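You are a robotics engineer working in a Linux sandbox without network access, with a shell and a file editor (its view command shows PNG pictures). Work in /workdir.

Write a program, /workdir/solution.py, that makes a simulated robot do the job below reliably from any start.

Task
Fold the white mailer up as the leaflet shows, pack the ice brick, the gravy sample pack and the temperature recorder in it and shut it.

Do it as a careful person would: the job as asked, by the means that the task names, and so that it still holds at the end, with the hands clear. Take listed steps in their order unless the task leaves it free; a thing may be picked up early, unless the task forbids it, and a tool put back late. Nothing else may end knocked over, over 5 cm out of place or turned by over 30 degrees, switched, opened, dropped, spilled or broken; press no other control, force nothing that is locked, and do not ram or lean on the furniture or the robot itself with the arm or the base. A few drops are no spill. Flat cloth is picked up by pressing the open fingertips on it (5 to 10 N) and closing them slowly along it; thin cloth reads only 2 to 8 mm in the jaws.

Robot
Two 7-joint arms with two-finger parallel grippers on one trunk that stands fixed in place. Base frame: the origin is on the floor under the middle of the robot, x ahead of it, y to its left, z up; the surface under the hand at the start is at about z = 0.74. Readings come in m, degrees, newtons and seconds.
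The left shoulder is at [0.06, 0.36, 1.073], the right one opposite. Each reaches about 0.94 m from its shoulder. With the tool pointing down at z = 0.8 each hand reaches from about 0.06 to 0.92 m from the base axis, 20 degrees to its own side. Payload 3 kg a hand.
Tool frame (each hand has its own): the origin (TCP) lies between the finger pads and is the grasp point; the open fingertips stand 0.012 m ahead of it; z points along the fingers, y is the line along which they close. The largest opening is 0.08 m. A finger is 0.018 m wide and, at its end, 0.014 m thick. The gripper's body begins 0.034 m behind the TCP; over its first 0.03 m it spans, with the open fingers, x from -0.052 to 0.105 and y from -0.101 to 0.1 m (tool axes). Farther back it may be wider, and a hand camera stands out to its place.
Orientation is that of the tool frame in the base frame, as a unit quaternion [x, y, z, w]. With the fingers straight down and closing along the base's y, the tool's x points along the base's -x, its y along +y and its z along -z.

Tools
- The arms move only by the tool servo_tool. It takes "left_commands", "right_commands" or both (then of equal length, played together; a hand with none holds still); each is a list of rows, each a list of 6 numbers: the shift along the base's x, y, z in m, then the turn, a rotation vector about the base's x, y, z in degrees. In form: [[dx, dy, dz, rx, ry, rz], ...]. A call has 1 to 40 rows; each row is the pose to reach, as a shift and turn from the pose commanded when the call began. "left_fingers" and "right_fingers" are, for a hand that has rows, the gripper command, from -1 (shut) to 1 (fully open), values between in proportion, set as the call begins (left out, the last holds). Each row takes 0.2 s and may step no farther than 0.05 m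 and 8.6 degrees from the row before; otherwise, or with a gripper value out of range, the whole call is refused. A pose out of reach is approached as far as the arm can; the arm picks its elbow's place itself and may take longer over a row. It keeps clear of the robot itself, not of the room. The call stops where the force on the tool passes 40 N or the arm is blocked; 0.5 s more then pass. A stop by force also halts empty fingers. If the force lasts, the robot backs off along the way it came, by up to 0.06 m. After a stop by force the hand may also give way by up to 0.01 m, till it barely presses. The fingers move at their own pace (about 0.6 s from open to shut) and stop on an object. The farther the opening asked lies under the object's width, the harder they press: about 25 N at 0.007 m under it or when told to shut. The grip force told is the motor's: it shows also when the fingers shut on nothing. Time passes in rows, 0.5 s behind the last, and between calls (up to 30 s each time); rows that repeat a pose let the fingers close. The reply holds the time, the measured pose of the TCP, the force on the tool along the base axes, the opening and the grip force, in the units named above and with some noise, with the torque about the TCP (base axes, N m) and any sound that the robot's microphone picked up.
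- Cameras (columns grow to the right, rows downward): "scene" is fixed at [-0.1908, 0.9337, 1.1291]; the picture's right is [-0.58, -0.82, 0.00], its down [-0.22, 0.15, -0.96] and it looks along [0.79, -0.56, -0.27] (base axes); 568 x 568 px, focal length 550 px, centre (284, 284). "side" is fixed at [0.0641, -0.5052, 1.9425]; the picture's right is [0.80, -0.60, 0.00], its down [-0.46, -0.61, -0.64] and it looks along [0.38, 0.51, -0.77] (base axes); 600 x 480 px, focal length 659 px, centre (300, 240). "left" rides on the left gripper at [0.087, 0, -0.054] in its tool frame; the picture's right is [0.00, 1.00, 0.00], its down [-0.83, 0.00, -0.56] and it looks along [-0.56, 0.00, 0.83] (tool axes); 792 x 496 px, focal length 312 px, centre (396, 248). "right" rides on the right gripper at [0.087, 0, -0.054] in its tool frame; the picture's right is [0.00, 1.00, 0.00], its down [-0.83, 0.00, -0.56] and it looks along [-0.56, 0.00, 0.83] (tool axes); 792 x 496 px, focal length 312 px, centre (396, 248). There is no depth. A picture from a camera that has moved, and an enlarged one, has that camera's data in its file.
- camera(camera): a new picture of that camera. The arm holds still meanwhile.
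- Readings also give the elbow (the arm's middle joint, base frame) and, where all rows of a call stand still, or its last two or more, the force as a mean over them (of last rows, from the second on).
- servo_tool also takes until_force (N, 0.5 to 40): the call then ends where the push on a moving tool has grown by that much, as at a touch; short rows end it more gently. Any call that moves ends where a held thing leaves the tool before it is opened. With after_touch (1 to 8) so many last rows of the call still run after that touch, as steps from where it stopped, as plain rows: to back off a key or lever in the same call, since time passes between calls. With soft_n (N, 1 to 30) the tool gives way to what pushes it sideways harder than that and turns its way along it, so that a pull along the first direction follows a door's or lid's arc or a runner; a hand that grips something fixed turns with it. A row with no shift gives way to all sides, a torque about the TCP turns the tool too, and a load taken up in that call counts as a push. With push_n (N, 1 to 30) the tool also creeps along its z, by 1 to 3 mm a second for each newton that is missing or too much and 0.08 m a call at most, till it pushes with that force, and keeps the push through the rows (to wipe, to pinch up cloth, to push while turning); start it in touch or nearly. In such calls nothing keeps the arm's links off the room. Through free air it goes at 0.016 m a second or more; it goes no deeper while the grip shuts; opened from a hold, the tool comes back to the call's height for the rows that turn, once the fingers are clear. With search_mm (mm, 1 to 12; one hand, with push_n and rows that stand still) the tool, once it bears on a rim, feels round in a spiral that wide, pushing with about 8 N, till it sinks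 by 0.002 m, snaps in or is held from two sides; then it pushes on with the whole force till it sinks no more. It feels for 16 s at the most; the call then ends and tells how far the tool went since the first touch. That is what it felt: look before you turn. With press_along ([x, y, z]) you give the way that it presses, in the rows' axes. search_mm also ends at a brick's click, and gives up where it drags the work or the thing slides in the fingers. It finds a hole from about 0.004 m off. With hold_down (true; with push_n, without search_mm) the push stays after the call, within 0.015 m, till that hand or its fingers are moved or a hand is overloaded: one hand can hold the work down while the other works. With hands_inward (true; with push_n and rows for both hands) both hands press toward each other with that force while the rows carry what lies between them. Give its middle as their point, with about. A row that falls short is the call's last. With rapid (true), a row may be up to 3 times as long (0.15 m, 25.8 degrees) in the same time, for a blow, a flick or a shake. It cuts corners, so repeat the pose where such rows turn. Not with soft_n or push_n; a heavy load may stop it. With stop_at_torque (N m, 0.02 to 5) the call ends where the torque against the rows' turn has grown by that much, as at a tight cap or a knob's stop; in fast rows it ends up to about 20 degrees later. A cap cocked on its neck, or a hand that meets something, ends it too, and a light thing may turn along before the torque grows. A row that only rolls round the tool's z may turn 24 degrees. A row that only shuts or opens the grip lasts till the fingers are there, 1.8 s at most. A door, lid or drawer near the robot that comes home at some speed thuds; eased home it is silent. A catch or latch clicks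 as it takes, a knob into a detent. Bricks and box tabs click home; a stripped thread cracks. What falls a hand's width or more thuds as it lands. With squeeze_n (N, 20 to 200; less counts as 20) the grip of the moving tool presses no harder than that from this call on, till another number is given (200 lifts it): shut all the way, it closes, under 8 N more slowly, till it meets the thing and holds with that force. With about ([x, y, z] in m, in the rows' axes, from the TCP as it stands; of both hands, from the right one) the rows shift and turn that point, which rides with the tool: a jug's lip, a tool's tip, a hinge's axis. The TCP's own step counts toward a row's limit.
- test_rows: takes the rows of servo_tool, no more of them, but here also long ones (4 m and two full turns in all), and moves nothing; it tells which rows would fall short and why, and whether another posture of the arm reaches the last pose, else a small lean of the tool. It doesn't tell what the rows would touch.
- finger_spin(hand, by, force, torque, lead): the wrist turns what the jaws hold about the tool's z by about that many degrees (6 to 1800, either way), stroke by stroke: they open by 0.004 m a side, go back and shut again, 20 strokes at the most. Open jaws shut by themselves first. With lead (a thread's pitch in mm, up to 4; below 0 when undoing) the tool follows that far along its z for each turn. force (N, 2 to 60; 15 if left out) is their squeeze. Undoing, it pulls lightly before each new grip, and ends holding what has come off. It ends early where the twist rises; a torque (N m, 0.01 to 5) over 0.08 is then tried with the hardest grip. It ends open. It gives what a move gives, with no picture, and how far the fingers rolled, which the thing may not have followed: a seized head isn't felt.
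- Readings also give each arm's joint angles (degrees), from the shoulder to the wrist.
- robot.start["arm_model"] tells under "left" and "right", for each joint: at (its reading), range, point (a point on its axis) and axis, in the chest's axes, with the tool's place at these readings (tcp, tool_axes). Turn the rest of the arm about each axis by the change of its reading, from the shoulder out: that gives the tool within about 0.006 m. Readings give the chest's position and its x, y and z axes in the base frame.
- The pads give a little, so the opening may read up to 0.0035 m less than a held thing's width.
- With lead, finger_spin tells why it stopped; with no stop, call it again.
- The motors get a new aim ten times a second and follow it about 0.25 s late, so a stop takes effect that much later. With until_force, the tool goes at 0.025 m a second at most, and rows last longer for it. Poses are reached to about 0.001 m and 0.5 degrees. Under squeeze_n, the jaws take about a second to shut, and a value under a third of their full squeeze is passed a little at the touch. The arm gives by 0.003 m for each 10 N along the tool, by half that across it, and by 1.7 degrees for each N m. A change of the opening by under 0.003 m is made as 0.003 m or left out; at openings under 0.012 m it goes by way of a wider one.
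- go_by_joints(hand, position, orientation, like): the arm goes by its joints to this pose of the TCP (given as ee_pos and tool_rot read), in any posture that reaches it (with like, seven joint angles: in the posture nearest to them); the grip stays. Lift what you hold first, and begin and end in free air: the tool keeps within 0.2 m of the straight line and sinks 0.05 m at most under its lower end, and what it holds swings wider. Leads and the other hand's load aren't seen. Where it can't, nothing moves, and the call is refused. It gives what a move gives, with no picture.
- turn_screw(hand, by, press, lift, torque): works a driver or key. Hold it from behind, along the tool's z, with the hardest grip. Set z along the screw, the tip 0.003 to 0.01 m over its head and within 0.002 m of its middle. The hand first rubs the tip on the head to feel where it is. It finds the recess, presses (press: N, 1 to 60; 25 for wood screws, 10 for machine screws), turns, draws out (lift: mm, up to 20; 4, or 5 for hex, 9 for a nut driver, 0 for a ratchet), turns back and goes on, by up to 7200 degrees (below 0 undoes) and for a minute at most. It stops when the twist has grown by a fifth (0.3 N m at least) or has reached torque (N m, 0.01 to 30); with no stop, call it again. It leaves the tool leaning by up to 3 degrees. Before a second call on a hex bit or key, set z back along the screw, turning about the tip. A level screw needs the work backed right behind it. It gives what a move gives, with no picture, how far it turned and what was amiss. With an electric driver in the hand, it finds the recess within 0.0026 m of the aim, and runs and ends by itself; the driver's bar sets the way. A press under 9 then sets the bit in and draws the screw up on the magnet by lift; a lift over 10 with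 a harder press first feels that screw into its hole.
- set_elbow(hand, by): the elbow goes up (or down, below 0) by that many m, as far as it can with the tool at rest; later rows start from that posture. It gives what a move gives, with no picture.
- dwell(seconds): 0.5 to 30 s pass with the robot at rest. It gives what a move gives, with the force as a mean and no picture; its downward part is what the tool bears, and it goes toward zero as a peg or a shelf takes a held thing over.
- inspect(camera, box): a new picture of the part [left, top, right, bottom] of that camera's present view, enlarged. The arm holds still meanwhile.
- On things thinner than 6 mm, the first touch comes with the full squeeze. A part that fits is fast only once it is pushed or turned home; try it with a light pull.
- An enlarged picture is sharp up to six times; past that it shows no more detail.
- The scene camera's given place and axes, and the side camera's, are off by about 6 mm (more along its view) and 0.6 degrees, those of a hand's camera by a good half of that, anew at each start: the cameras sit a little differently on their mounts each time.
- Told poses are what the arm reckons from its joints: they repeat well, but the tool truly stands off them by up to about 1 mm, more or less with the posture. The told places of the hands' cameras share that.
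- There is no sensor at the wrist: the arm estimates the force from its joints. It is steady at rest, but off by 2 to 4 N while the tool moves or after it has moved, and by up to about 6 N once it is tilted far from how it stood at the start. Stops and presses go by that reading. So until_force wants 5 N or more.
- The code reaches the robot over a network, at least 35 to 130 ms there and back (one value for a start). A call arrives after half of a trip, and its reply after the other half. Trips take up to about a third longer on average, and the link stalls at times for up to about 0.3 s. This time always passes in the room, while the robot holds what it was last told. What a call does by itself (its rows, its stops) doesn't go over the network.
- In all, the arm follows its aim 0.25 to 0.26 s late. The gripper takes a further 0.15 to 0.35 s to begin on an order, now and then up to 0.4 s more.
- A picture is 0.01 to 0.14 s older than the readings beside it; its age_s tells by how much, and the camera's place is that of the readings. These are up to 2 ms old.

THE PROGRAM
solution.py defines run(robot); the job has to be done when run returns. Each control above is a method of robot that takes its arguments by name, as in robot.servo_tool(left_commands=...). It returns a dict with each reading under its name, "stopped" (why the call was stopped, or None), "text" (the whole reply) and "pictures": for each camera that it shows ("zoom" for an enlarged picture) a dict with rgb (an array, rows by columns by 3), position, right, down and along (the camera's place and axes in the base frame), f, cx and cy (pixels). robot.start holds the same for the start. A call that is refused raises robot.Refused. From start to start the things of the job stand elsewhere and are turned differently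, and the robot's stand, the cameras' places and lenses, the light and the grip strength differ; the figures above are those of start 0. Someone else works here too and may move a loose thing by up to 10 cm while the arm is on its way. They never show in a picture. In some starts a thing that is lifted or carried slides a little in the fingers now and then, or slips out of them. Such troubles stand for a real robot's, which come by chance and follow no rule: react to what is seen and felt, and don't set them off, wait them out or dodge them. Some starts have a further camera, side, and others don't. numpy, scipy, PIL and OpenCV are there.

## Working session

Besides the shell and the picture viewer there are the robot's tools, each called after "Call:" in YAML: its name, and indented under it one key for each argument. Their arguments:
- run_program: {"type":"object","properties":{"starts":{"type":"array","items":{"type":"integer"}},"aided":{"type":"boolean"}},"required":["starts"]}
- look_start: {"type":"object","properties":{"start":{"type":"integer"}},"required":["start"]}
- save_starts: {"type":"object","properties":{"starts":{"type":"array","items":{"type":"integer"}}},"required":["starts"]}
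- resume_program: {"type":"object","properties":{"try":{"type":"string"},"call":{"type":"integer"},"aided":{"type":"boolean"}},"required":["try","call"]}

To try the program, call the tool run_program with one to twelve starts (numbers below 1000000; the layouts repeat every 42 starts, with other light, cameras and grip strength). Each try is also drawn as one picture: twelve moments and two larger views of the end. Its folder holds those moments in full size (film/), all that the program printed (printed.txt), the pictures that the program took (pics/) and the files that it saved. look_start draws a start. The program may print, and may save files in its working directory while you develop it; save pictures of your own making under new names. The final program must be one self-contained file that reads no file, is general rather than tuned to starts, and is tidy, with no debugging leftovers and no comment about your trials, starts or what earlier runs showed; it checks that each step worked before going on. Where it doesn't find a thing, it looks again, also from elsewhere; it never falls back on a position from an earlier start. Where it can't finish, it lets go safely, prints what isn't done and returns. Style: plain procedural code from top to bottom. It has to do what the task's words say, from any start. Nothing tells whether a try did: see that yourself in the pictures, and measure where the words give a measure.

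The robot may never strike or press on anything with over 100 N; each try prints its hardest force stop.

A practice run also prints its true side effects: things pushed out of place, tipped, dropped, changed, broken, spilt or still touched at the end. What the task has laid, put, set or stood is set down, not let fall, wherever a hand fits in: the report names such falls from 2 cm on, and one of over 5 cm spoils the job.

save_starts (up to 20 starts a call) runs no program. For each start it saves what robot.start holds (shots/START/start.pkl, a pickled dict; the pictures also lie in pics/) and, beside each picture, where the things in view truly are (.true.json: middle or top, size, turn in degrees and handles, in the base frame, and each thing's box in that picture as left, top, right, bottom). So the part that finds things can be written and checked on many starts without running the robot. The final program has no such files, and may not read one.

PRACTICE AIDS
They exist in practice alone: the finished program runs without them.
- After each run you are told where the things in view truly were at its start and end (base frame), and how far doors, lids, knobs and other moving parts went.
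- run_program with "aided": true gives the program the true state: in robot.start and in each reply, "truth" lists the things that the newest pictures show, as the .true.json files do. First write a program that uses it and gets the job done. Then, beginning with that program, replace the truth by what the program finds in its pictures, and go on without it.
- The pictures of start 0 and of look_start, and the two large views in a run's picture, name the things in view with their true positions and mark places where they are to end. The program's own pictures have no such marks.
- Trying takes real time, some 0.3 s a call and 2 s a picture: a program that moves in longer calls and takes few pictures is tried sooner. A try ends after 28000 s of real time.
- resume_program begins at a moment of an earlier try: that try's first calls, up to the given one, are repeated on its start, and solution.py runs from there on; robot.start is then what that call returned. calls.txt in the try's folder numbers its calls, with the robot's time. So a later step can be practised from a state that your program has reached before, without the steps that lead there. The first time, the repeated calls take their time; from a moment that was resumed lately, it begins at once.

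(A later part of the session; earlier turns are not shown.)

```bash
cd /workdir && cat dev/lib.py
```

```text
import numpy as np
from scipy.spatial.transform import Rotation as Rot
np.set_printoptions(precision=1,suppress=True,linewidth=200)
DOWN=Rot.from_quat([0,1,0,0]); HANDS=('left','right'); TABLE=740.
SHORT={'left outer wall':'Lo','left wall top':'Lt','left inner wall':'Li','right outer wall':'Ro','right wall top':'Rt','right inner wall':'Ri','front wall':'F','back wall':'B','lid':'lid','tuck flap':'tuck','left front ear':'LFe','left back ear':'LBe','right front ear':'RFe','right back ear':'RBe','left lid wing':'Lw','right lid wing':'Rw'}
class S: frozen=False; robot=None; last=None; pose={}; box=np.zeros(3); A={v:0. for v in SHORT.values()}; T={}; bad=0; dry=False
def chk(tag,**ang): pass
def V(*a): return np.array(a,float)
def cs(a): return V(np.cos(np.radians(a)),np.sin(np.radians(a)))
def rot2(a): c,s=cs(a); return np.array([[c,-s],[s,c]])
def wrap(a,mid=0): return (a-mid+180)%360-180+mid
def rotation(q): return Rot.from_rotvec([q[4],q[5],0],degrees=True)*Rot.from_euler('z',q[3],degrees=True)*DOWN
def yaw_mid(h,p): return np.degrees(np.arctan2(p[1]-(360 if h=='left' else -360),p[0]-60))+(-45 if h=='left' else 45)
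def measured(h):
    p=np.array(S.last[h+'_ee_pos'])*1000; R=Rot.from_quat(S.last[h+'_tool_rot'])*DOWN.inv()
    u=R.apply([0,0,1]); ax=np.cross([0,0,1],u); n=np.linalg.norm(ax)
    t=ax/max(n,1e-9)*np.degrees(np.arctan2(n,u[2]))
    yaw=(Rot.from_rotvec(t,degrees=True).inv()*R).as_rotvec(degrees=True)[2]
    return V(*p,wrap(yaw,S.pose[h][3] if h in S.pose else yaw_mid(h,p)),t[0],t[1])
def P(h,x,y,z,cam,lean=0,to=0,at=(0,0,0)):
    """box-frame pose; cam = direction of the camera side, lean = tilt of the wrist toward direction `to`; at = tool point placed there"""
    xy=S.box[:2]+rot2(S.box[2])@V(x,y)
    q=V(*xy,TABLE+z,wrap(S.box[2]+cam+180,yaw_mid(h,xy)),*(lean*cs(S.box[2]+to+90)))
    q[:3]-=rotation(q).apply(at)
    return q
def up(h,d): return S.pose[h]+V(0,0,d,0,0,0)
def shift(h,x,y,z=0): return S.pose[h]+V(*(rot2(S.box[2])@V(x,y)),z,0,0,0)
def move(step=40,turn=8,hold=0,lf=None,rf=None,**kw):
    ways={h:np.atleast_2d(kw.pop(h)) for h in HANDS if h in kw}
    cur={h:S.pose[h] for h in ways}; seq={h:[] for h in ways}
    for k in range(max(len(w) for w in ways.values())):
        nxt={h:w[min(k,len(w)-1)] for h,w in ways.items()}
        n=max(1,*(int(np.ceil(max(np.linalg.norm((nxt[h]-cur[h])[:3])/step,np.linalg.norm((nxt[h]-cur[h])[3:])/turn)-1e-6)) for h in ways))
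        for h in ways: seq[h]+=[cur[h]+(nxt[h]-cur[h])*i/n for i in range(1,n+1)]
        cur=nxt
    for h in ways: seq[h]+=[seq[h][-1]]*hold
    for a in range(0,len(seq[h]),40):
        args=dict(kw)
        for h in ways:
            R0=rotation(S.pose[h]).inv()
            args[h+'_commands']=[[float(x) for x in (*((q-S.pose[h])[:3]/1000),*(rotation(q)*R0).as_rotvec(degrees=True))] for q in seq[h][a:a+40]]
        if lf is not None: args['left_fingers']=lf
        if rf is not None: args['right_fingers']=rf
        S.last=S.robot.servo_tool(**args)
        for h in ways: S.pose[h]=seq[h][a:a+40][-1]
        for h in ways: print(h,*S.pose[h].round(1),'|',*np.round(S.last[h+'_joint angles'],1),file=S.jf)
        extra=[l for l in S.last['text'].split('\n') if not l.startswith(('time_s','left_','right_','chest','left joints','right joints','stopped in','stops so far'))]
        if extra: print('  text:',str(extra).replace('out of reach, approached as far as the arm can','OOR')[:170])
        short=[h for h in ways if h+' hand out of reach' in S.last['text']]
        if short: print('  joints',S.last['left_joint angles'],S.last['right_joint angles'])
        if S.last['stopped'] and 'held thing' in S.last['stopped']:
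            print('  ',S.last['stopped']); import re; row=int(re.search(r'row (\d+)',S.last['stopped'])[1])
            for h in ways: S.pose[h]=measured(h)
            return move(**{h:seq[h][a+row-1:] for h in ways},step=step,turn=turn,**kw)
        if S.last['stopped'] or short:
            if S.last['stopped']: print('  stopped:',S.last['stopped'][:75],'of',len(seq[h]),*(st(k) for k in HANDS))
            for h in (HANDS if S.last['stopped'] and 'limit' in S.last['stopped'] else ways if S.last['stopped'] else short): S.pose[h]=measured(h)
            S.bad+=bool(short)+3*(getattr(S,"strict",0) and "limit" in str(S.last["stopped"]))
            if S.bad>2: raise SystemExit
            return False
    return True
def go(h,way,gap=None,**kw):
    return move(**{h:way,h[0]+'f':None if gap is None else gap/40-1},**kw)
def dwell(t): S.last=S.robot.dwell(seconds=t)
def other(h): return HANDS[h=='left']
def st(h):
    m=measured(h); b=rot2(-S.box[2])
    return f"{h[0]} box{V(*(b@(m[:2]-S.box[:2])),m[2]-TABLE)} e{(m-S.pose[h])[:3]} F{np.array(S.last[h+'_contact_force'])} g{S.last[h+'_finger_gap']*1000:.1f}"
def truth(tag='',cam=None,box=None,hands=()):
    if cam: S.last={**S.last,**(S.robot.camera(camera=cam) if box is None else S.robot.inspect(camera=cam,box=box))}
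    o=''
    for t in S.last.get('truth',[]):
        n=t['name'].replace('white mailer ',''); S.T[n]=t
        if n in SHORT:
            S.A[SHORT[n]]=t['now']; o+=f" {SHORT[n]}={t['now']:.0f}" if abs(t['now'])>1.5 else ''
        if n=='white mailer':
            b=V(t['centre'][0]*1000,t['centre'][1]*1000,wrap(t['yaw']+90,S.box[2])); d=rot2(-S.box[2])@(b-S.box)[:2]
            if S.frozen: o=f" d({d[0]:.0f},{d[1]:.0f},{t['centre'][2]*1000-740:.0f}) th{b[2]:.0f} tilt{t['tilt']}"+o
            else: S.box=b; o=f" M({b[0]:.0f},{b[1]:.0f},{t['centre'][2]*1000-740:.0f}) th{b[2]:.0f} tilt{t['tilt']}"+o
    if tag: print(f"[{tag}]",o,*(st(h) for h in hands))
def zoom(cam,x=0,y=0,z=0,r=150,tag='zoom'):
    c=S.robot.start['pictures'][cam] if cam in S.robot.start.get('pictures',{}) else CAMS[cam]
    d=V(*(S.box[:2]+rot2(S.box[2])@V(x,y)),TABLE+z)/1000-c['position']; w=d@c['along']
    u,v,k=c['cx']+c['f']*(d@c['right'])/w,c['cy']+c['f']*(d@c['down'])/w,c['f']*r/1000/w
    H,W=2*c['cy'],2*c['cx']
    truth(tag,cam,[int(max(0,u-k)),int(max(0,v-k*.8)),int(min(W,u+k)),int(min(H,v+k*.8))])
CAMS={}
def begin(robot):
    import sys
    sys.stdout=open('log.txt','w',buffering=1); S.jf=open('joints.txt','w',buffering=1)
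    S.robot=robot; S.last=robot.start; S.pose={}; S.bad=0
    for h in HANDS: S.pose[h]=measured(h)
    for c in('scene','side'):
        if c not in robot.start.get('pictures',{}):
            S.last={**S.last,**robot.camera(camera=c)}; CAMS[c]=S.last['pictures'][c]
    truth('begin')
def travel(h,q,z=150,**kw):
    a=S.pose[h].copy(); b=q.copy(); a[2]=b[2]=max(a[2],b[2],TABLE+z)
    c=q.copy(); c[2]=min(b[2],q[2]+25)
    return go(h,[a,b,c]+[c+(q-c)*t for t in (.4,.7,.9,1)],**kw)
def hold_floor(h,x,y,cam,lean=0,gap=0,depth=4,to=None):
    to=cam if to is None else to
    at=(9*np.sign(lean)*cs(to-cam)[0],0,12)
    travel(h,P(h,x,y,10,cam,lean,to,at),gap=gap); go(h,P(h,x,y,3-depth,cam,lean,to,at),step=2)
def lift_flap(h,hinge,out,L,to=55,z0=-0.7,over=3):
    def tip(r,a,dz=0): c,s=cs(a); return P(h,*(V(*hinge)+cs(out)*(r*c-over-min(a,30)*.05)),dz+r*s,out,at=(-9,0,12))
    travel(h,tip(L+over+5,0,6),gap=0); go(h,tip(L+over+5,0,z0),step=1.5); print('  down',st(h))
    go(h,tip(L,0,z0),step=1); print('  push',st(h))
    go(h,[tip(L,a) for a in np.linspace(0,8,5)]); truth('  lift8',hands=[h])
    go(h,[tip(L,a) for a in np.linspace(8,to,14)[1:]])
def corner(h,hinge,out,r,a,lean=0):
    c,s=cs(a); return P(h,*(V(*hinge)+cs(out)*(r*c+1.5*s)),1.5+r*s-1.5*c,out,lean,out,at=(-9,0,12))
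def pinch(h,hinge,out,r,a,side=1):
    c,s=cs(a); return P(h,*(V(*hinge)+cs(out)*r*c),1.5+r*s,out+90*side,90-a,out)
def park(*hs):
    w={}
    for h in hs:
        k=1 if h=='left' else -1
        a=S.pose[h].copy(); a[2]=max(a[2],TABLE+150)
        w[h]=[a,V(480,70+k*380,TABLE+240,-90*k,0,0)]
    move(**w)

def force(h): return np.array(S.last[h+'_contact_force'],float)
def stand(h,x,y,z,cam,lean,to,gap):
    """pose whose lowest fingertip point is at height z; a single corner is put at (x,y), a pair of fingers astride it"""
    q=P(h,x,y,z,cam,lean,to); c=np.array([rotation(q).apply([a,b*(gap/2+14),12.6]) for a in(-9,9) for b in(-1,1)])
    q[:3]-=c[c[:,2]<c[:,2].min()+.05].mean(0); return q
def press(h,x,y,cam,lean=0,gap=80,n=20,z=3,to=None,via=150,pre=0,toward=180):
    to=cam if to is None else to
    travel(h,stand(h,x,y,z+8,cam,lean,to,gap),gap=gap,z=via,hold=2); f0=force(h); go(h,stand(h,x,y,z-1.5,cam,lean,to,gap),step=2)
    out=S.pose[h][:2]-V(60,360 if h=='left' else -360); out/=np.linalg.norm(out)
    want=pre*cs(S.box[2]+toward); d=(want-.25*n*out)/26
    go(h,S.pose[h],hold=7,push_n=n,press_along=[*map(float,d),-1]); f1=force(h)-f0
    err=want+f1[:2]
    go(h,S.pose[h]+V(*(err/3),0,0,0,0),step=.7,hold=4,push_n=n,hold_down=True,press_along=[0,0,-1])
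    S.info=f'want{-want} f0{f0} f1{f1} f2{force(h)-f0}'
    S.pose[h]=measured(h) if not S.dry else S.pose[h]
def unpress(h):
    go(h,[up(h,12),up(h,30)],step=5,hold=2)
    if not S.dry: S.pose[h]=measured(h)
TIP=12.6
def skew(h,x,y,z,out,lean,gap,side=1):
    """camera toward `out`; inner lower edge of the lower finger at (x,y,z); only one corner is lowest"""
    return P(h,x,y,z+(gap/2+14)*.02,out,np.hypot(lean,1.2),out+side*np.degrees(np.arctan2(1.2,lean)),at=(-9,0,TIP))
def raise_flap(h,name,hinge,out,L,top,gap=30,wait=0,leanmax=40):
    def E(a,depth=0,lean=1.2,over=0,radial=True):
        c,s=cs(a); d=V(L*c+1.5*s,1.5+L*s-1.5*c)-over*(V(c,s) if radial else V(1,0))
        d-=depth*V(np.sin(np.radians(lean)),1)
        return skew(h,*(V(*hinge)+cs(out)*d[0]),d[1],out,lean,gap)
    travel(h,E(0,-5,over=-7),gap=gap); go(h,E(0,.3,over=-7),step=1.2)
    go(h,E(0,.3,over=5.5),step=1.5); truth(' push',hands=[h])
    go(h,[E(a,.3+a*.02,over=5.5+a*.02) for a in (1.2,2.5,4,6.5,9,12,15,18,21,24,27)],hold=5); truth(' s1',hands=[h])
    go(h,E(26,.7,over=-20),step=4); truth(' rest')
    a0=6 if S.dry else S.A[name]; d0=L*np.sin(np.radians(a0))-1.5
    go(h,[E(a0,d0-4,over=-9),E(a0,d0,over=-6)],step=3)
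    lean=lambda a:1.2+(a-a0)*.4
    go(h,[E(a0,d0,1.2,x,False) for x in np.linspace(-5,4,6)]+[E(a,d0,lean(a),4,False) for a in np.linspace(a0,40,10)]+[E(a,d0+(13-d0)*(a-40)/30,lean(a),4*(70-a)/30,False) for a in np.linspace(40,70,8)[1:]])
    C=lambda a: corner(h,hinge,out,L-13,a,lean=min(leanmax,25+(a-70)*.3))
    go(h,[C(a) for a in np.arange(75,top+1,5)],hold=2); chk('top',**{name:top})
    if wait: dwell(wait)
    truth(' top',hands=[h])
    go(h,[C(a) for a in np.arange(top,max(60,top*.45),-10)]); go(h,S.pose[h]+V(*(25*cs(S.box[2]+out)),10,0,0,0),step=15); truth(' rest')
def grip_pose(h,phi,f,y,r=52,dz=0,cam=-90,push=0):
    e=V(58.9,1.5)+(117.8-push)*cs(180-phi); d=180-phi-f; e=e+r*cs(d)
    return P(h,e[0],y,e[1]+dz,cam,90-d,0)
def carry(h,pose,goal,via=(),step=25):
    way=[pose(0),pose(12)]; a=S.box.copy()
    for b in (*via,goal):
        b=V(*b)
        for t in np.linspace(0,1,int(abs(b[2]-a[2])/10)+2)[1:]: S.box=a+(b-a)*t; way.append(pose(12))
        a=b
    go(h,way,step=step,turn=6); go(h,pose(0),step=4)
HINGE={'F':('',(-58.9,0),(0,1)),'B':('',(58.9,0),(0,-1)),'lid':('B',(127.9,0),(0,-1)),'tuck':('lid',(242.7,0),(0,-1))}
for s_,k_ in(('L',1),('R',-1)):
    for n_,p_,y_ in(('o','',98.3),('t',s_+'o',167.3),('i',s_+'t',173.8),('Be','B',95),('Fe','F',95),('w','lid',87)): HINGE[s_+n_]=(p_,(0,y_*k_),(k_,0))
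def panel(name,A):
    if not name: return np.eye(3),V(0,0,1.5)
    par,p,a=HINGE[name]; R,t=panel(par,A); Q=Rot.from_rotvec(V(*a,0)*A.get(name,0),degrees=True).as_matrix(); p=V(*p,0)
    return R@Q,t+R@(p-Q@p)
def B3(v): return V(*(rot2(S.box[2])@v[:2]),v[2])
def aim(yaw,lean,to): return V(0,0,0,S.box[2]+yaw,*(lean*cs(S.box[2]+to+90)))
def touch(q,name,x,y,A,ys=(-14,14),off=0):
    """pose q moved so that the fingertip (spanning ys) touches the outside of the panel at its flat point x,y"""
    R,t=panel(name,A); n=B3(-R[:,2]); p=V(*S.box[:2],TABLE)+B3(R@V(x,y,0)+t)
    c=rotation(q).apply([[a,b,TIP] for a in(-9,9) for b in ys]); q=q.copy()
    q[:3]=p-c.mean(0)+n*(1.5+off-((c-c.mean(0))@n).min()); return q
def place(q,x,y,z,at):
    q=q.copy(); q[:3]=V(*S.box[:2],TABLE)+B3(V(x,y,z))-rotation(q).apply(at); return q
def rolled(q,a,y):
    """pose q turned by a about the box's line Y=y on the table"""
    Q=Rot.from_rotvec(B3(V(a,0,0)),degrees=True); o=V(*S.box[:2],TABLE)+B3(V(0,y,0)); return as_pose(o+Q.apply(q[:3]-o),Q*rotation(q),q[3])
def as_pose(p,R,near):
    R=R*DOWN.inv(); u=R.apply([0,0,1]); ax=np.cross([0,0,1],u); n=np.linalg.norm(ax); t=ax/max(n,1e-9)*np.degrees(np.arctan2(n,u[2]))
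    return V(*p,wrap((Rot.from_rotvec(t,degrees=True).inv()*R).as_rotvec(degrees=True)[2],near),t[0],t[1])
def fold_ear(h,wall,top=135,wait=6,lean=74):
    k=1 if h=='left' else -1; name='LR'[k<0]+wall+'e'; sx=1 if wall=='B' else -1; q=aim(90*k,lean,90*k)
    def T(a,off=0):
        e=np.interp(a,[0,90,135],[38,36,31]); A={**S.A,name:a}
        a,b=(touch(q,name,sx*x,k*(95+e),A,off=off) for x in(90,110)); z=TABLE+47+TIP*np.cos(np.radians(lean))
        return a+(b-a)*(z-a[2])/(b[2]-a[2])
    out=V(*B3(V(0,k*50,5)),0,0,0)
    go(h,[T(0,14)+out,T(0,14)],gap=0,step=25); chk('pre'+name)
    go(h,[T(b) for b in np.linspace(0,top,13)],step=10,hold=1); chk(name,**{name:top})
    dwell(wait); zoom('side',0,0,40,160,name); 
    go(h,[T(b) for b in np.linspace(top,70,5)]+[T(70)+out*1.8],step=15); S.A[name]=80
AWAY={'left':V(480,400,TABLE+300,-90,0,0),'right':V(480,-400,TABLE+300,90,0,0)}
def Gp(h,p,f,r=54,**k):
    s=1 if h=='left' else -1; return grip_pose(h,p,f,70*s,r,cam=90*s,**k)
def fold_back_wall():
    L,R=HANDS; G=lambda *a,**k: Gp(L,*a,**k)
    carry(L,lambda z:G(0,88,dz=z*.6+.7),(520,160,-50)); S.frozen=True
    press(R,225,0,-50,lean=22,n=26,gap=80,pre=2)
    PH=[0,15,30,45,60,75,90,100]; FF=[102,97,85,70,55,38,23,15]
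    H=lambda p: G(p,np.interp(p,PH,FF),push=np.interp(p,[0,15,45,90],[0,1.5,2,1.5]))
    go(L,[G(0,x,dz=.7) for x in np.linspace(88,102,4)]+[H(x) for x in np.linspace(0,100,21)],step=10,turn=5,hold=2); truth('flip1',hands=[L,R])
    dwell(6)
    go(L,[H(x) for x in np.linspace(95,65,7)],step=15,hold=2)
    unpress(R); go(R,[shift(R,80,-60,40),AWAY[R]])
    carry(L,lambda z:G(62,55,dz=z*.6+.7),(500,140,45))
    PH=[62,70,80,90,100,115,130,140]; FF=[55,75,75,65,55,36,18,9]
    H=lambda p: G(p,np.interp(p,PH,FF),dz=-np.interp(p,[62,80,120,140],[0,2,2,1.5]))
    go(L,[H(x) for x in np.linspace(62,130,16)],step=10,turn=5,hold=2); truth(130,hands=[L])
    for p in (135,140,143): go(L,H(p),step=4,hold=2); truth(p,hands=[L])
    dwell(25); truth('held',hands=[L])
    go(L,[G(x,np.interp(x,[0,100,140],[85,40,9]),dz=.7) for x in np.r_[135:9:-5,6,3,1.5,0]],step=15,hold=2); truth('down',hands=[L])
def raise_side(h,hold,X=-5):
    k=1 if h=='left' else -1; q=aim(0,38,90*k); o=other(h)
    E=lambda u,z: place(q,X,k*u,z,(0,40*k,TIP))
    C=lambda a: E(*(V(98.3,1.5)+122*cs(a)+1.5*cs(a-90)))
    move(**{h:[E(262,60),E(262,20)],o:[rolled(hold,k*a,-98*k) for a in(3,6)],h[0]+'f':1},step=20); go(h,E(262,15),step=3); truth('tilted'); chk('t')
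    go(h,E(221,15),step=8); truth('under',hands=[h])
    move(**{h:[C(a) for a in(14,21,28)],o:[rolled(hold,k*a,-98*k) for a in(4,2,0)]},step=15); truth('28')
    go(h,[C(a) for a in np.linspace(28,60,6)],step=15); truth('60')
    go(h,[C(a) for a in np.linspace(60,90,6)],step=12,hold=2); truth('90',hands=[h]); chk('90',**{'LR'[k<0]+'o':90})
    D=lambda s: place(aim(0,38+s*.2,90*k),X,k*(98.3-50*np.sin(np.radians(s))+2),72+50*np.cos(np.radians(s))+s*.08,(0,40*k,TIP))
    go(h,[D(s) for s in np.linspace(0,60,6)],step=12,hold=2); truth('bent',hands=[h])
    dwell(4)
    go(h,[D(30),D(0),E(130,128),E(175,135),E(240,135)],step=15); truth('rest',h)
def roll_side(h,X=-5,g=46):
    k=1 if h=='left' else -1; n='LR'[k<0]
    O=lambda lean,z,g,u=100.3: place(aim(0,lean,90*k),X,k*u,z,(0,k*g/2,TIP))
    go(h,[O(52,90,g,250),O(52,46,g,225)],gap=g,step=20); chk('pre',**{n+'o':45,n+'t':20,n+'i':20})
    for u,z in((170,46),(135,50),(115,54),(100.3,56)):
        go(h,O(52,z,g,u),step=10,hold=1); truth(f'u{u}',hands=[h])
    for lean,z in((40,55),(28,52),(15,43),(0,31)):
        if not go(h,O(lean,z,g),step=5,turn=4,hold=1): return
        truth(f'z{z}',hands=[h])
    truth('',h)
    for gg in (37,29,22,15,0):
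        if not go(h,O(0,31,max(gg,10)),gap=gg,step=2,hold=3): return
        truth(f'g{gg}',hands=[h])
    dwell(3); go(h,O(0,31,10),gap=30,hold=3); truth('open'); go(h,up(h,70),step=15); truth('off',h)
def Bp(b,y=0,off=0,gap=50):
    r=np.interp(b,[65,118],[165,56]); q=aim(0,90-np.clip(b-63,2,84),0)
    return touch(q,'B',58.9+r,y,{'B':b},ys=(-gap/2-14,gap/2+14),off=off)
def push_back_wall(top=150,wait=15):
    L,R=HANDS; G=lambda *a,**k: Gp(L,*a,**k)
    go(L,[G(x,np.interp(x,[0,65],[88,50]),dz=.7) for x in np.r_[60:9:-5,6,3,1.5,0]],step=15,hold=2); zoom('side',0,0,40,200,'down')
    carry(L,lambda z:G(0,88,dz=z*.6+.7),(525,140,-65))
    go(L,[G(0,x,dz=.7) for x in (95,102,108)],hold=2); dwell(5); go(L,[G(0,x,dz=.7) for x in (95,86,80)]); go(L,G(0,80,dz=.7),gap=80,hold=4); go(L,up(L,60),step=20)
    S.frozen=False; zoom('side',0,0,40,200,'free'); S.frozen=True
    press(L,0,205,90,lean=15,n=20,gap=80,via=230)
    b0=50 if S.dry else S.A['B']-6
    q=Bp(b0,40); go(R,[q+V(*B3(V(75,-30,30)),0,0,0),q+V(*B3(V(30,0,0)),0,0,0),q],gap=50,step=25); chk('b0',B=b0)
    for a,b in((b0,90),(90,120),(120,138)):
        go(R,[Bp(x,40) for x in np.linspace(a,b,7)],step=12,hold=1); truth(b,hands=[R]); chk(b,B=b)
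    for b in (143,148,153,158,163,168):
        go(R,Bp(138,40)+V(*B3(V(-.3,0,-1)*(b-138)*.9),0,0,0),step=2,hold=3); truth(b,hands=[R])
        if S.A['B']>=top-1: break
    dwell(wait); zoom('side',0,0,40,200,'held')
    go(R,[Bp(x,40) for x in np.linspace(138,75,10)],step=12); go(R,shift(R,70,0),step=25); zoom('side',0,0,40,200,'rest')
    unpress(L); go(L,up(L,100)); dwell(10); zoom('side',0,0,40,200,'rest')
def swing_ear(h,wall,top=95,lean=74,z=44):
    k=1 if h=='left' else -1; name='LR'[k<0]+wall+'e'; sx=1 if wall=='B' else -1; d=90*k-12*k*sx; q=aim(d,lean,d)
    def T(a,off=0):
        A={**S.A,name:a}
        a,b=(touch(q,name,sx*x,k*(95+38),A,off=off) for x in(90,110))
        return a+(b-a)*(TABLE+z+TIP*np.cos(np.radians(lean))-a[2])/(b[2]-a[2])
    out=V(*B3(V(0,k*50,5)),0,0,0); a0=min(0,S.A[name])
    go(h,[T(a0,14)+out,T(a0,14)],gap=0,step=25); chk('pre'+name)
    go(h,[T(b) for b in np.linspace(a0,top,10)],step=10,hold=5); chk(name,**{name:top}); truth(name)
    go(h,[T(b) for b in np.linspace(top,50,4)]+[T(50)+out],step=15); S.A[name]=50
def set_ears(h,top=150,wait=15,lean=74,z=42,g=56):
    k=1 if h=='left' else -1; n='LR'[k<0]; q=aim(90*k,lean,90*k)
    E=lambda u: place(q,0,k*u,z,(0,0,TIP)); deep=95-(58.9-g/2-14)/np.tan(np.radians(180-top))+1.5/np.sin(np.radians(top))+2.5
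    go(h,[E(160)],gap=g,step=25,hold=2); go(h,E(deep),step=7,hold=1); chk('ears',**{n+'Fe':top,n+'Be':top}); truth('ears',h,hands=[h])
    dwell(wait); go(h,E(170),step=15); truth('ears rest',h)
def repinch(h,f=80):
    travel(h,Gp(h,0,f,r=95)+V(*B3(V(-5,0,0)),0,0,0),gap=80,z=170); go(h,Gp(h,0,f,dz=0),step=12); go(h,Gp(h,0,f,dz=0),gap=0,hold=5); truth('pinch',hands=[h])
def nudge(h,top=91):
    k=1 if h=='left' else -1; q=aim(90*k,74,90*k)
    N=lambda b,y=72: touch(q,'tuck',280,y*k,{'B':b})
    go(h,N(70,160),gap=0,step=30); go(h,N(70),step=25)
    go(h,[N(b) for b in np.linspace(70,top,6)],step=15,hold=3); go(h,[N(b) for b in np.linspace(top,80,5)]+[N(78,160)],step=10); truth('nudged',h)
def roll_side(h,X=-5,g=46):
    k=1 if h=='left' else -1; n='LR'[k<0]
    O=lambda lean,z,g,u=100.3: place(aim(0,lean,90*k),X,k*u,z,(0,k*g/2,TIP))
    go(h,[O(52,150,g,260),O(52,90,g,250),O(52,46,g,225)],gap=g,step=25); chk('pre',**{n+'o':45,n+'t':20,n+'i':20})
    go(h,[O(52,z,g,u) for u,z in((170,46),(135,50),(115,54),(100.3,56))],step=10,hold=1); truth('up',h,hands=[h])
    go(h,[O(lean,z,g) for lean,z in((40,55),(28,52),(15,43),(0,35))],step=5,turn=4,hold=1); truth('z',h,hands=[h])
    for gg in (34,24,16):
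        go(h,O(0,34,gg),gap=gg,step=2,hold=3); truth(f'g{gg}',h,hands=[h])
    go(h,O(0,32,10),gap=0,hold=5); truth('shut',h,hands=[h])
    for i in range(8):
        if S.last[h+'_finger_gap']<.0098 or S.dry: break
        dwell(5); truth('creep',h,hands=[h])
    if not S.dry: m=measured(h); q=S.pose[h].copy(); q[:2]+=(m-q)[:2]*1.5; go(h,q)
    q=S.pose[h].copy(); q[2]=TABLE+44
    for gg in (9.5,9.0,10,9.3,9.7,0,12,9.5):
        go(h,q,gap=gg,hold=4); go(h,q+V(0,0,-11,0,0,0),step=1.5,hold=3); c='click' in S.last['text']; truth(f'g{gg}',h,hands=[h])
        if c or S.dry: break
    go(h,q,gap=50,hold=4); truth('open',h); go(h,up(h,70),step=15); truth('off',h)
GR={'left':54,'right':54}
def Gp(h,p,f,r=None,**k):
    s=1 if h=='left' else -1; return grip_pose(h,p,f,70*s,r or GR[h],cam=90*s,**k)
def seat(h):
    go(h,Gp(h,0,88,dz=0)); go(h,Gp(h,0,88,dz=-2),step=.7,hold=3); print('seat',st(h))
    if not S.dry: GR[h]=measured(h)[2]-TABLE-1.5
    go(h,Gp(h,0,88,dz=.7))
def hand_over(h):
    o=other(h); k=1 if h=='left' else -1; go(h,shift(h,0,60*k,20)); go(h,Gp(h,0,88,r=130)+V(*B3(V(0,80*k,0)),0,0,0)); travel(h,Gp(h,0,88,r=100),gap=40,z=130); go(h,Gp(h,0,88),step=12); go(h,S.pose[h],gap=0,hold=5); truth('pinch',hands=[h])
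    go(o,S.pose[o],gap=40,hold=4); go(o,up(o,110),step=25); seat(h)
def do_side(h):
    k=1 if h=='left' else -1; o=other(h); side=lambda u,z: place(aim(90*k,74,90*k),0,k*u,z,(0,0,TIP))
    go(h,[side(260,160),side(220,60)])
    swing_ear(h,'B'); swing_ear(h,'F'); set_ears(h,top=148)
    go(h,[shift(h,0,60*k,90),place(aim(0,38,90*k),-5,262*k,100,(0,40*k,TIP))],gap=80)
    raise_side(h,Gp(o,0,88,dz=.7)); roll_side(h)
ITEMS={'ice brick':(109,52,17),'gravy sample pack':(85,52,17),'temperature recorder':(72,36,16)}
def pack(name,y,zb,h='right'):
    t=S.T[name]; Lg,W,H=ITEMS[name]; c=np.array(t['centre'])*1000; yaw=wrap(2*t['yaw'])/2
    q=V(c[0],c[1],TABLE+H-9+TIP,yaw,0,0)
    travel(h,q,gap=80,z=140); f0=force(h); go(h,q,gap=0,hold=6,squeeze_n=20); go(h,up(h,110),step=20,hold=3); truth('lift',h,hands=[h]); print('weight',force(h)-f0)
    x=1.5 if Lg>100 else 5; z=max(39,zb+H-9+TIP+1)
    go(h,[P(h,-20,-275,125,180),P(h,-20,y,125,180)],step=30); go(h,[P(h,x-2,y,100,180),P(h,x-2,y,z+10,180),P(h,x-2,y,z,180)],step=12,hold=2); truth('in',h,hands=[h])
    if Lg>100: go(h,P(h,x+4,y,z,180),step=1.5,hold=2); truth('back',hands=[h])
    go(h,S.pose[h],gap=W+9,hold=5); go(h,[shift(h,-5,0,5),shift(h,-10,0,90)],step=20); truth('out',h); go(h,P(h,-20,-275,130,180))
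    if not S.dry: c=np.array(S.T[name]['centre'])*1000; print(name,rot2(-S.box[2])@(c[:2]-S.box[:2]),c[2]-TABLE,S.T[name]['yaw'])

def hold_front(h,y):
    k=1 if h=='left' else -1; G=lambda r: grip_pose(h,0,89,y*k,r,cam=90*k)
    travel(h,G(100),gap=30,z=150); go(h,G(56),step=12); go(h,S.pose[h],gap=0,hold=5); truth('hold',hands=[h])
def hold_side(h,x=-44):
    k=1 if h=='left' else -1; G=lambda z,o=18: P(h,x,(95+o)*k,z,180)
    travel(h,G(100),gap=60,z=130); go(h,[G(56),G(56,0)],step=12); go(h,S.pose[h],gap=0,hold=5); truth('hold',hands=[h])
def let_go(h):
    k=1 if h=='left' else -1; go(h,S.pose[h],gap=60,hold=4); go(h,[shift(h,0,18*k),shift(h,0,18*k,45),shift(h,-40,k*60,60),shift(h,-40,k*170,110)],step=25)
def fold_wing(h,wait=15,g=44,z=135,tight=16):
    k=1 if h=='left' else -1; n='LR'[k<0]+'w'
    xl=58.9+(z-1.5)/np.tan(np.radians(S.A['B']))+1.5-(z-70)*np.sin(np.radians(S.A['lid']))
    J=lambda u,g,dx=0,dz=0: place(aim(90*k,82,90*k),xl+2-g/2+dx,k*u,z+dz,(0,0,TIP))
    def W(a): r=48+a/90*8; c,s=cs(a); return J(87+r*c+1.5*s,g,g+12-r*s)
    go(h,[J(215,g,g+24,20),J(135,g,g+24)],gap=g,step=25); chk('w0')
    go(h,[W(a) for a in np.linspace(0,45,5)],step=8); zoom('scene',0,0,80,200,'w45')
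    go(h,[W(a) for a in np.linspace(45,90,5)]+[J(58,g)],step=8,hold=1); zoom('scene',0,0,80,200,'in'); chk('j1',**{n:125})
    go(h,J(58,tight+3),gap=tight,step=4,hold=4); zoom('scene',0,0,80,200,'shut'); print(st(h))
    dwell(wait); truth('held',h)
    go(h,J(58,g),gap=g,step=4,hold=4); go(h,J(190,g),step=15); S.A[n]=94; truth('wing',h)
def fold_tuck(h="right",top=96,wait=8,r=47,y=68):
    k=1 if h=='left' else -1; q0=aim(90*k,90,90*k); R,t=panel('lid',S.A); o=V(*S.box[:2],TABLE)+B3(R@V(242.7,k*y,0)+t); l=S.A['B']+S.A['lid']
    def T(a,out=0):
        Q=Rot.from_rotvec(B3(V(0,-(l-90+a),0)),degrees=True); return as_pose(o+Q.apply([0,0,r])+B3(V(0,k*out,0)),Q*rotation(q0),q0[3])
    go(h,[T(0,150),T(0,50)],gap=40,step=30); go(h,T(0),step=12); go(h,T(0),gap=0,hold=5); zoom('scene',0,0,120,200,'pinch'); chk('t0')
    go(h,[T(a) for a in np.linspace(0,top,15)],hold=2); chk('t1',tuck=top); zoom('scene',0,0,120,200,'tuck'); dwell(wait)
    go(h,[T(a) for a in np.linspace(top,62,6)]); go(h,T(62),gap=40,hold=4); go(h,[T(62,60),T(30,130),T(0,150)],step=20); S.A['tuck']=58; zoom('scene',0,0,120,200,'rest')
def close_lid(h='left',g=42,t_in=109):
    k=1 if h=='left' else -1; H=V(58.9,1.5)+69*cs(S.A['B'])
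    def C(l,t,tilt):
        dl,dt=cs(90+l),cs(90+l+t); A=H+114.8*dl+1.5/cs(t/2)[0]*cs(l+t/2)
        a,e=np.linalg.solve(np.c_[dl,dt],g*cs(180+tilt)); p=A-a*dl
        return place(aim(-90*k,tilt,180),p[0],0,p[1],(0,k*g/2,TIP)),115.8-a
    def D(l,s,tilt):
        p=H+s*cs(90+l)+1.5*cs(l); return place(aim(-90*k,tilt,180),p[0],0,p[1],(0,k*g/2,TIP))
    l0=S.A['B']+S.A['lid']-90; q=C(l0,t_in,0)[0]+V(*B3(V(2,0,0)),0,0,0)
    travel(h,q+V(*B3(V(10,0,75)),0,0,0),gap=g,z=265); go(h,[q+V(*B3(V(8,0,50)),0,0,0),q+V(0,0,20,0,0,0),q],step=8,hold=1); chk('v',tuck=t_in); zoom('scene',0,0,100,200,'V')
    for a,b in((l0,25),(25,50),(50,57),(57,63)):
        go(h,[C(l,t_in,.55*max(l,0))[0] for l in np.linspace(a,b,6)],step=10,hold=1); chk(b,lid=b); zoom('scene',0,0,80,160,f'l{b}'); print(st(h))
    s=C(63,t_in,.55*63)[1]
    go(h,[D(63+x*6,s,.55*63*(1-x)) for x in np.linspace(0,1,6)],step=10,hold=1); zoom('scene',0,0,80,160,'upright')
    go(h,[D(l,s,0) for l in np.linspace(69,90,7)],step=8,hold=2); truth('90',h,hands=[h])
    go(h,D(94,s,0),step=2,hold=3); zoom('scene',0,0,80,160,'pressed'); print(st(h)); dwell(15)
    go(h,[up(h,10),up(h,60)],step=8); truth('off',h); dwell(20); truth('later',h)
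def backstop(h,y=66,z=48,press=1):
    k=1 if h=='left' else -1; d=70*k
    T=lambda off: touch(aim(d,74,d),'B',58.9+z,y*k,S.A,off=off)
    go(h,[shift(h,40,30*k),T(25)+V(*B3(V(0,90*k,10)),0,0,0),T(15)],gap=0,step=25); go(h,T(-press),step=4); chk('stop')
```

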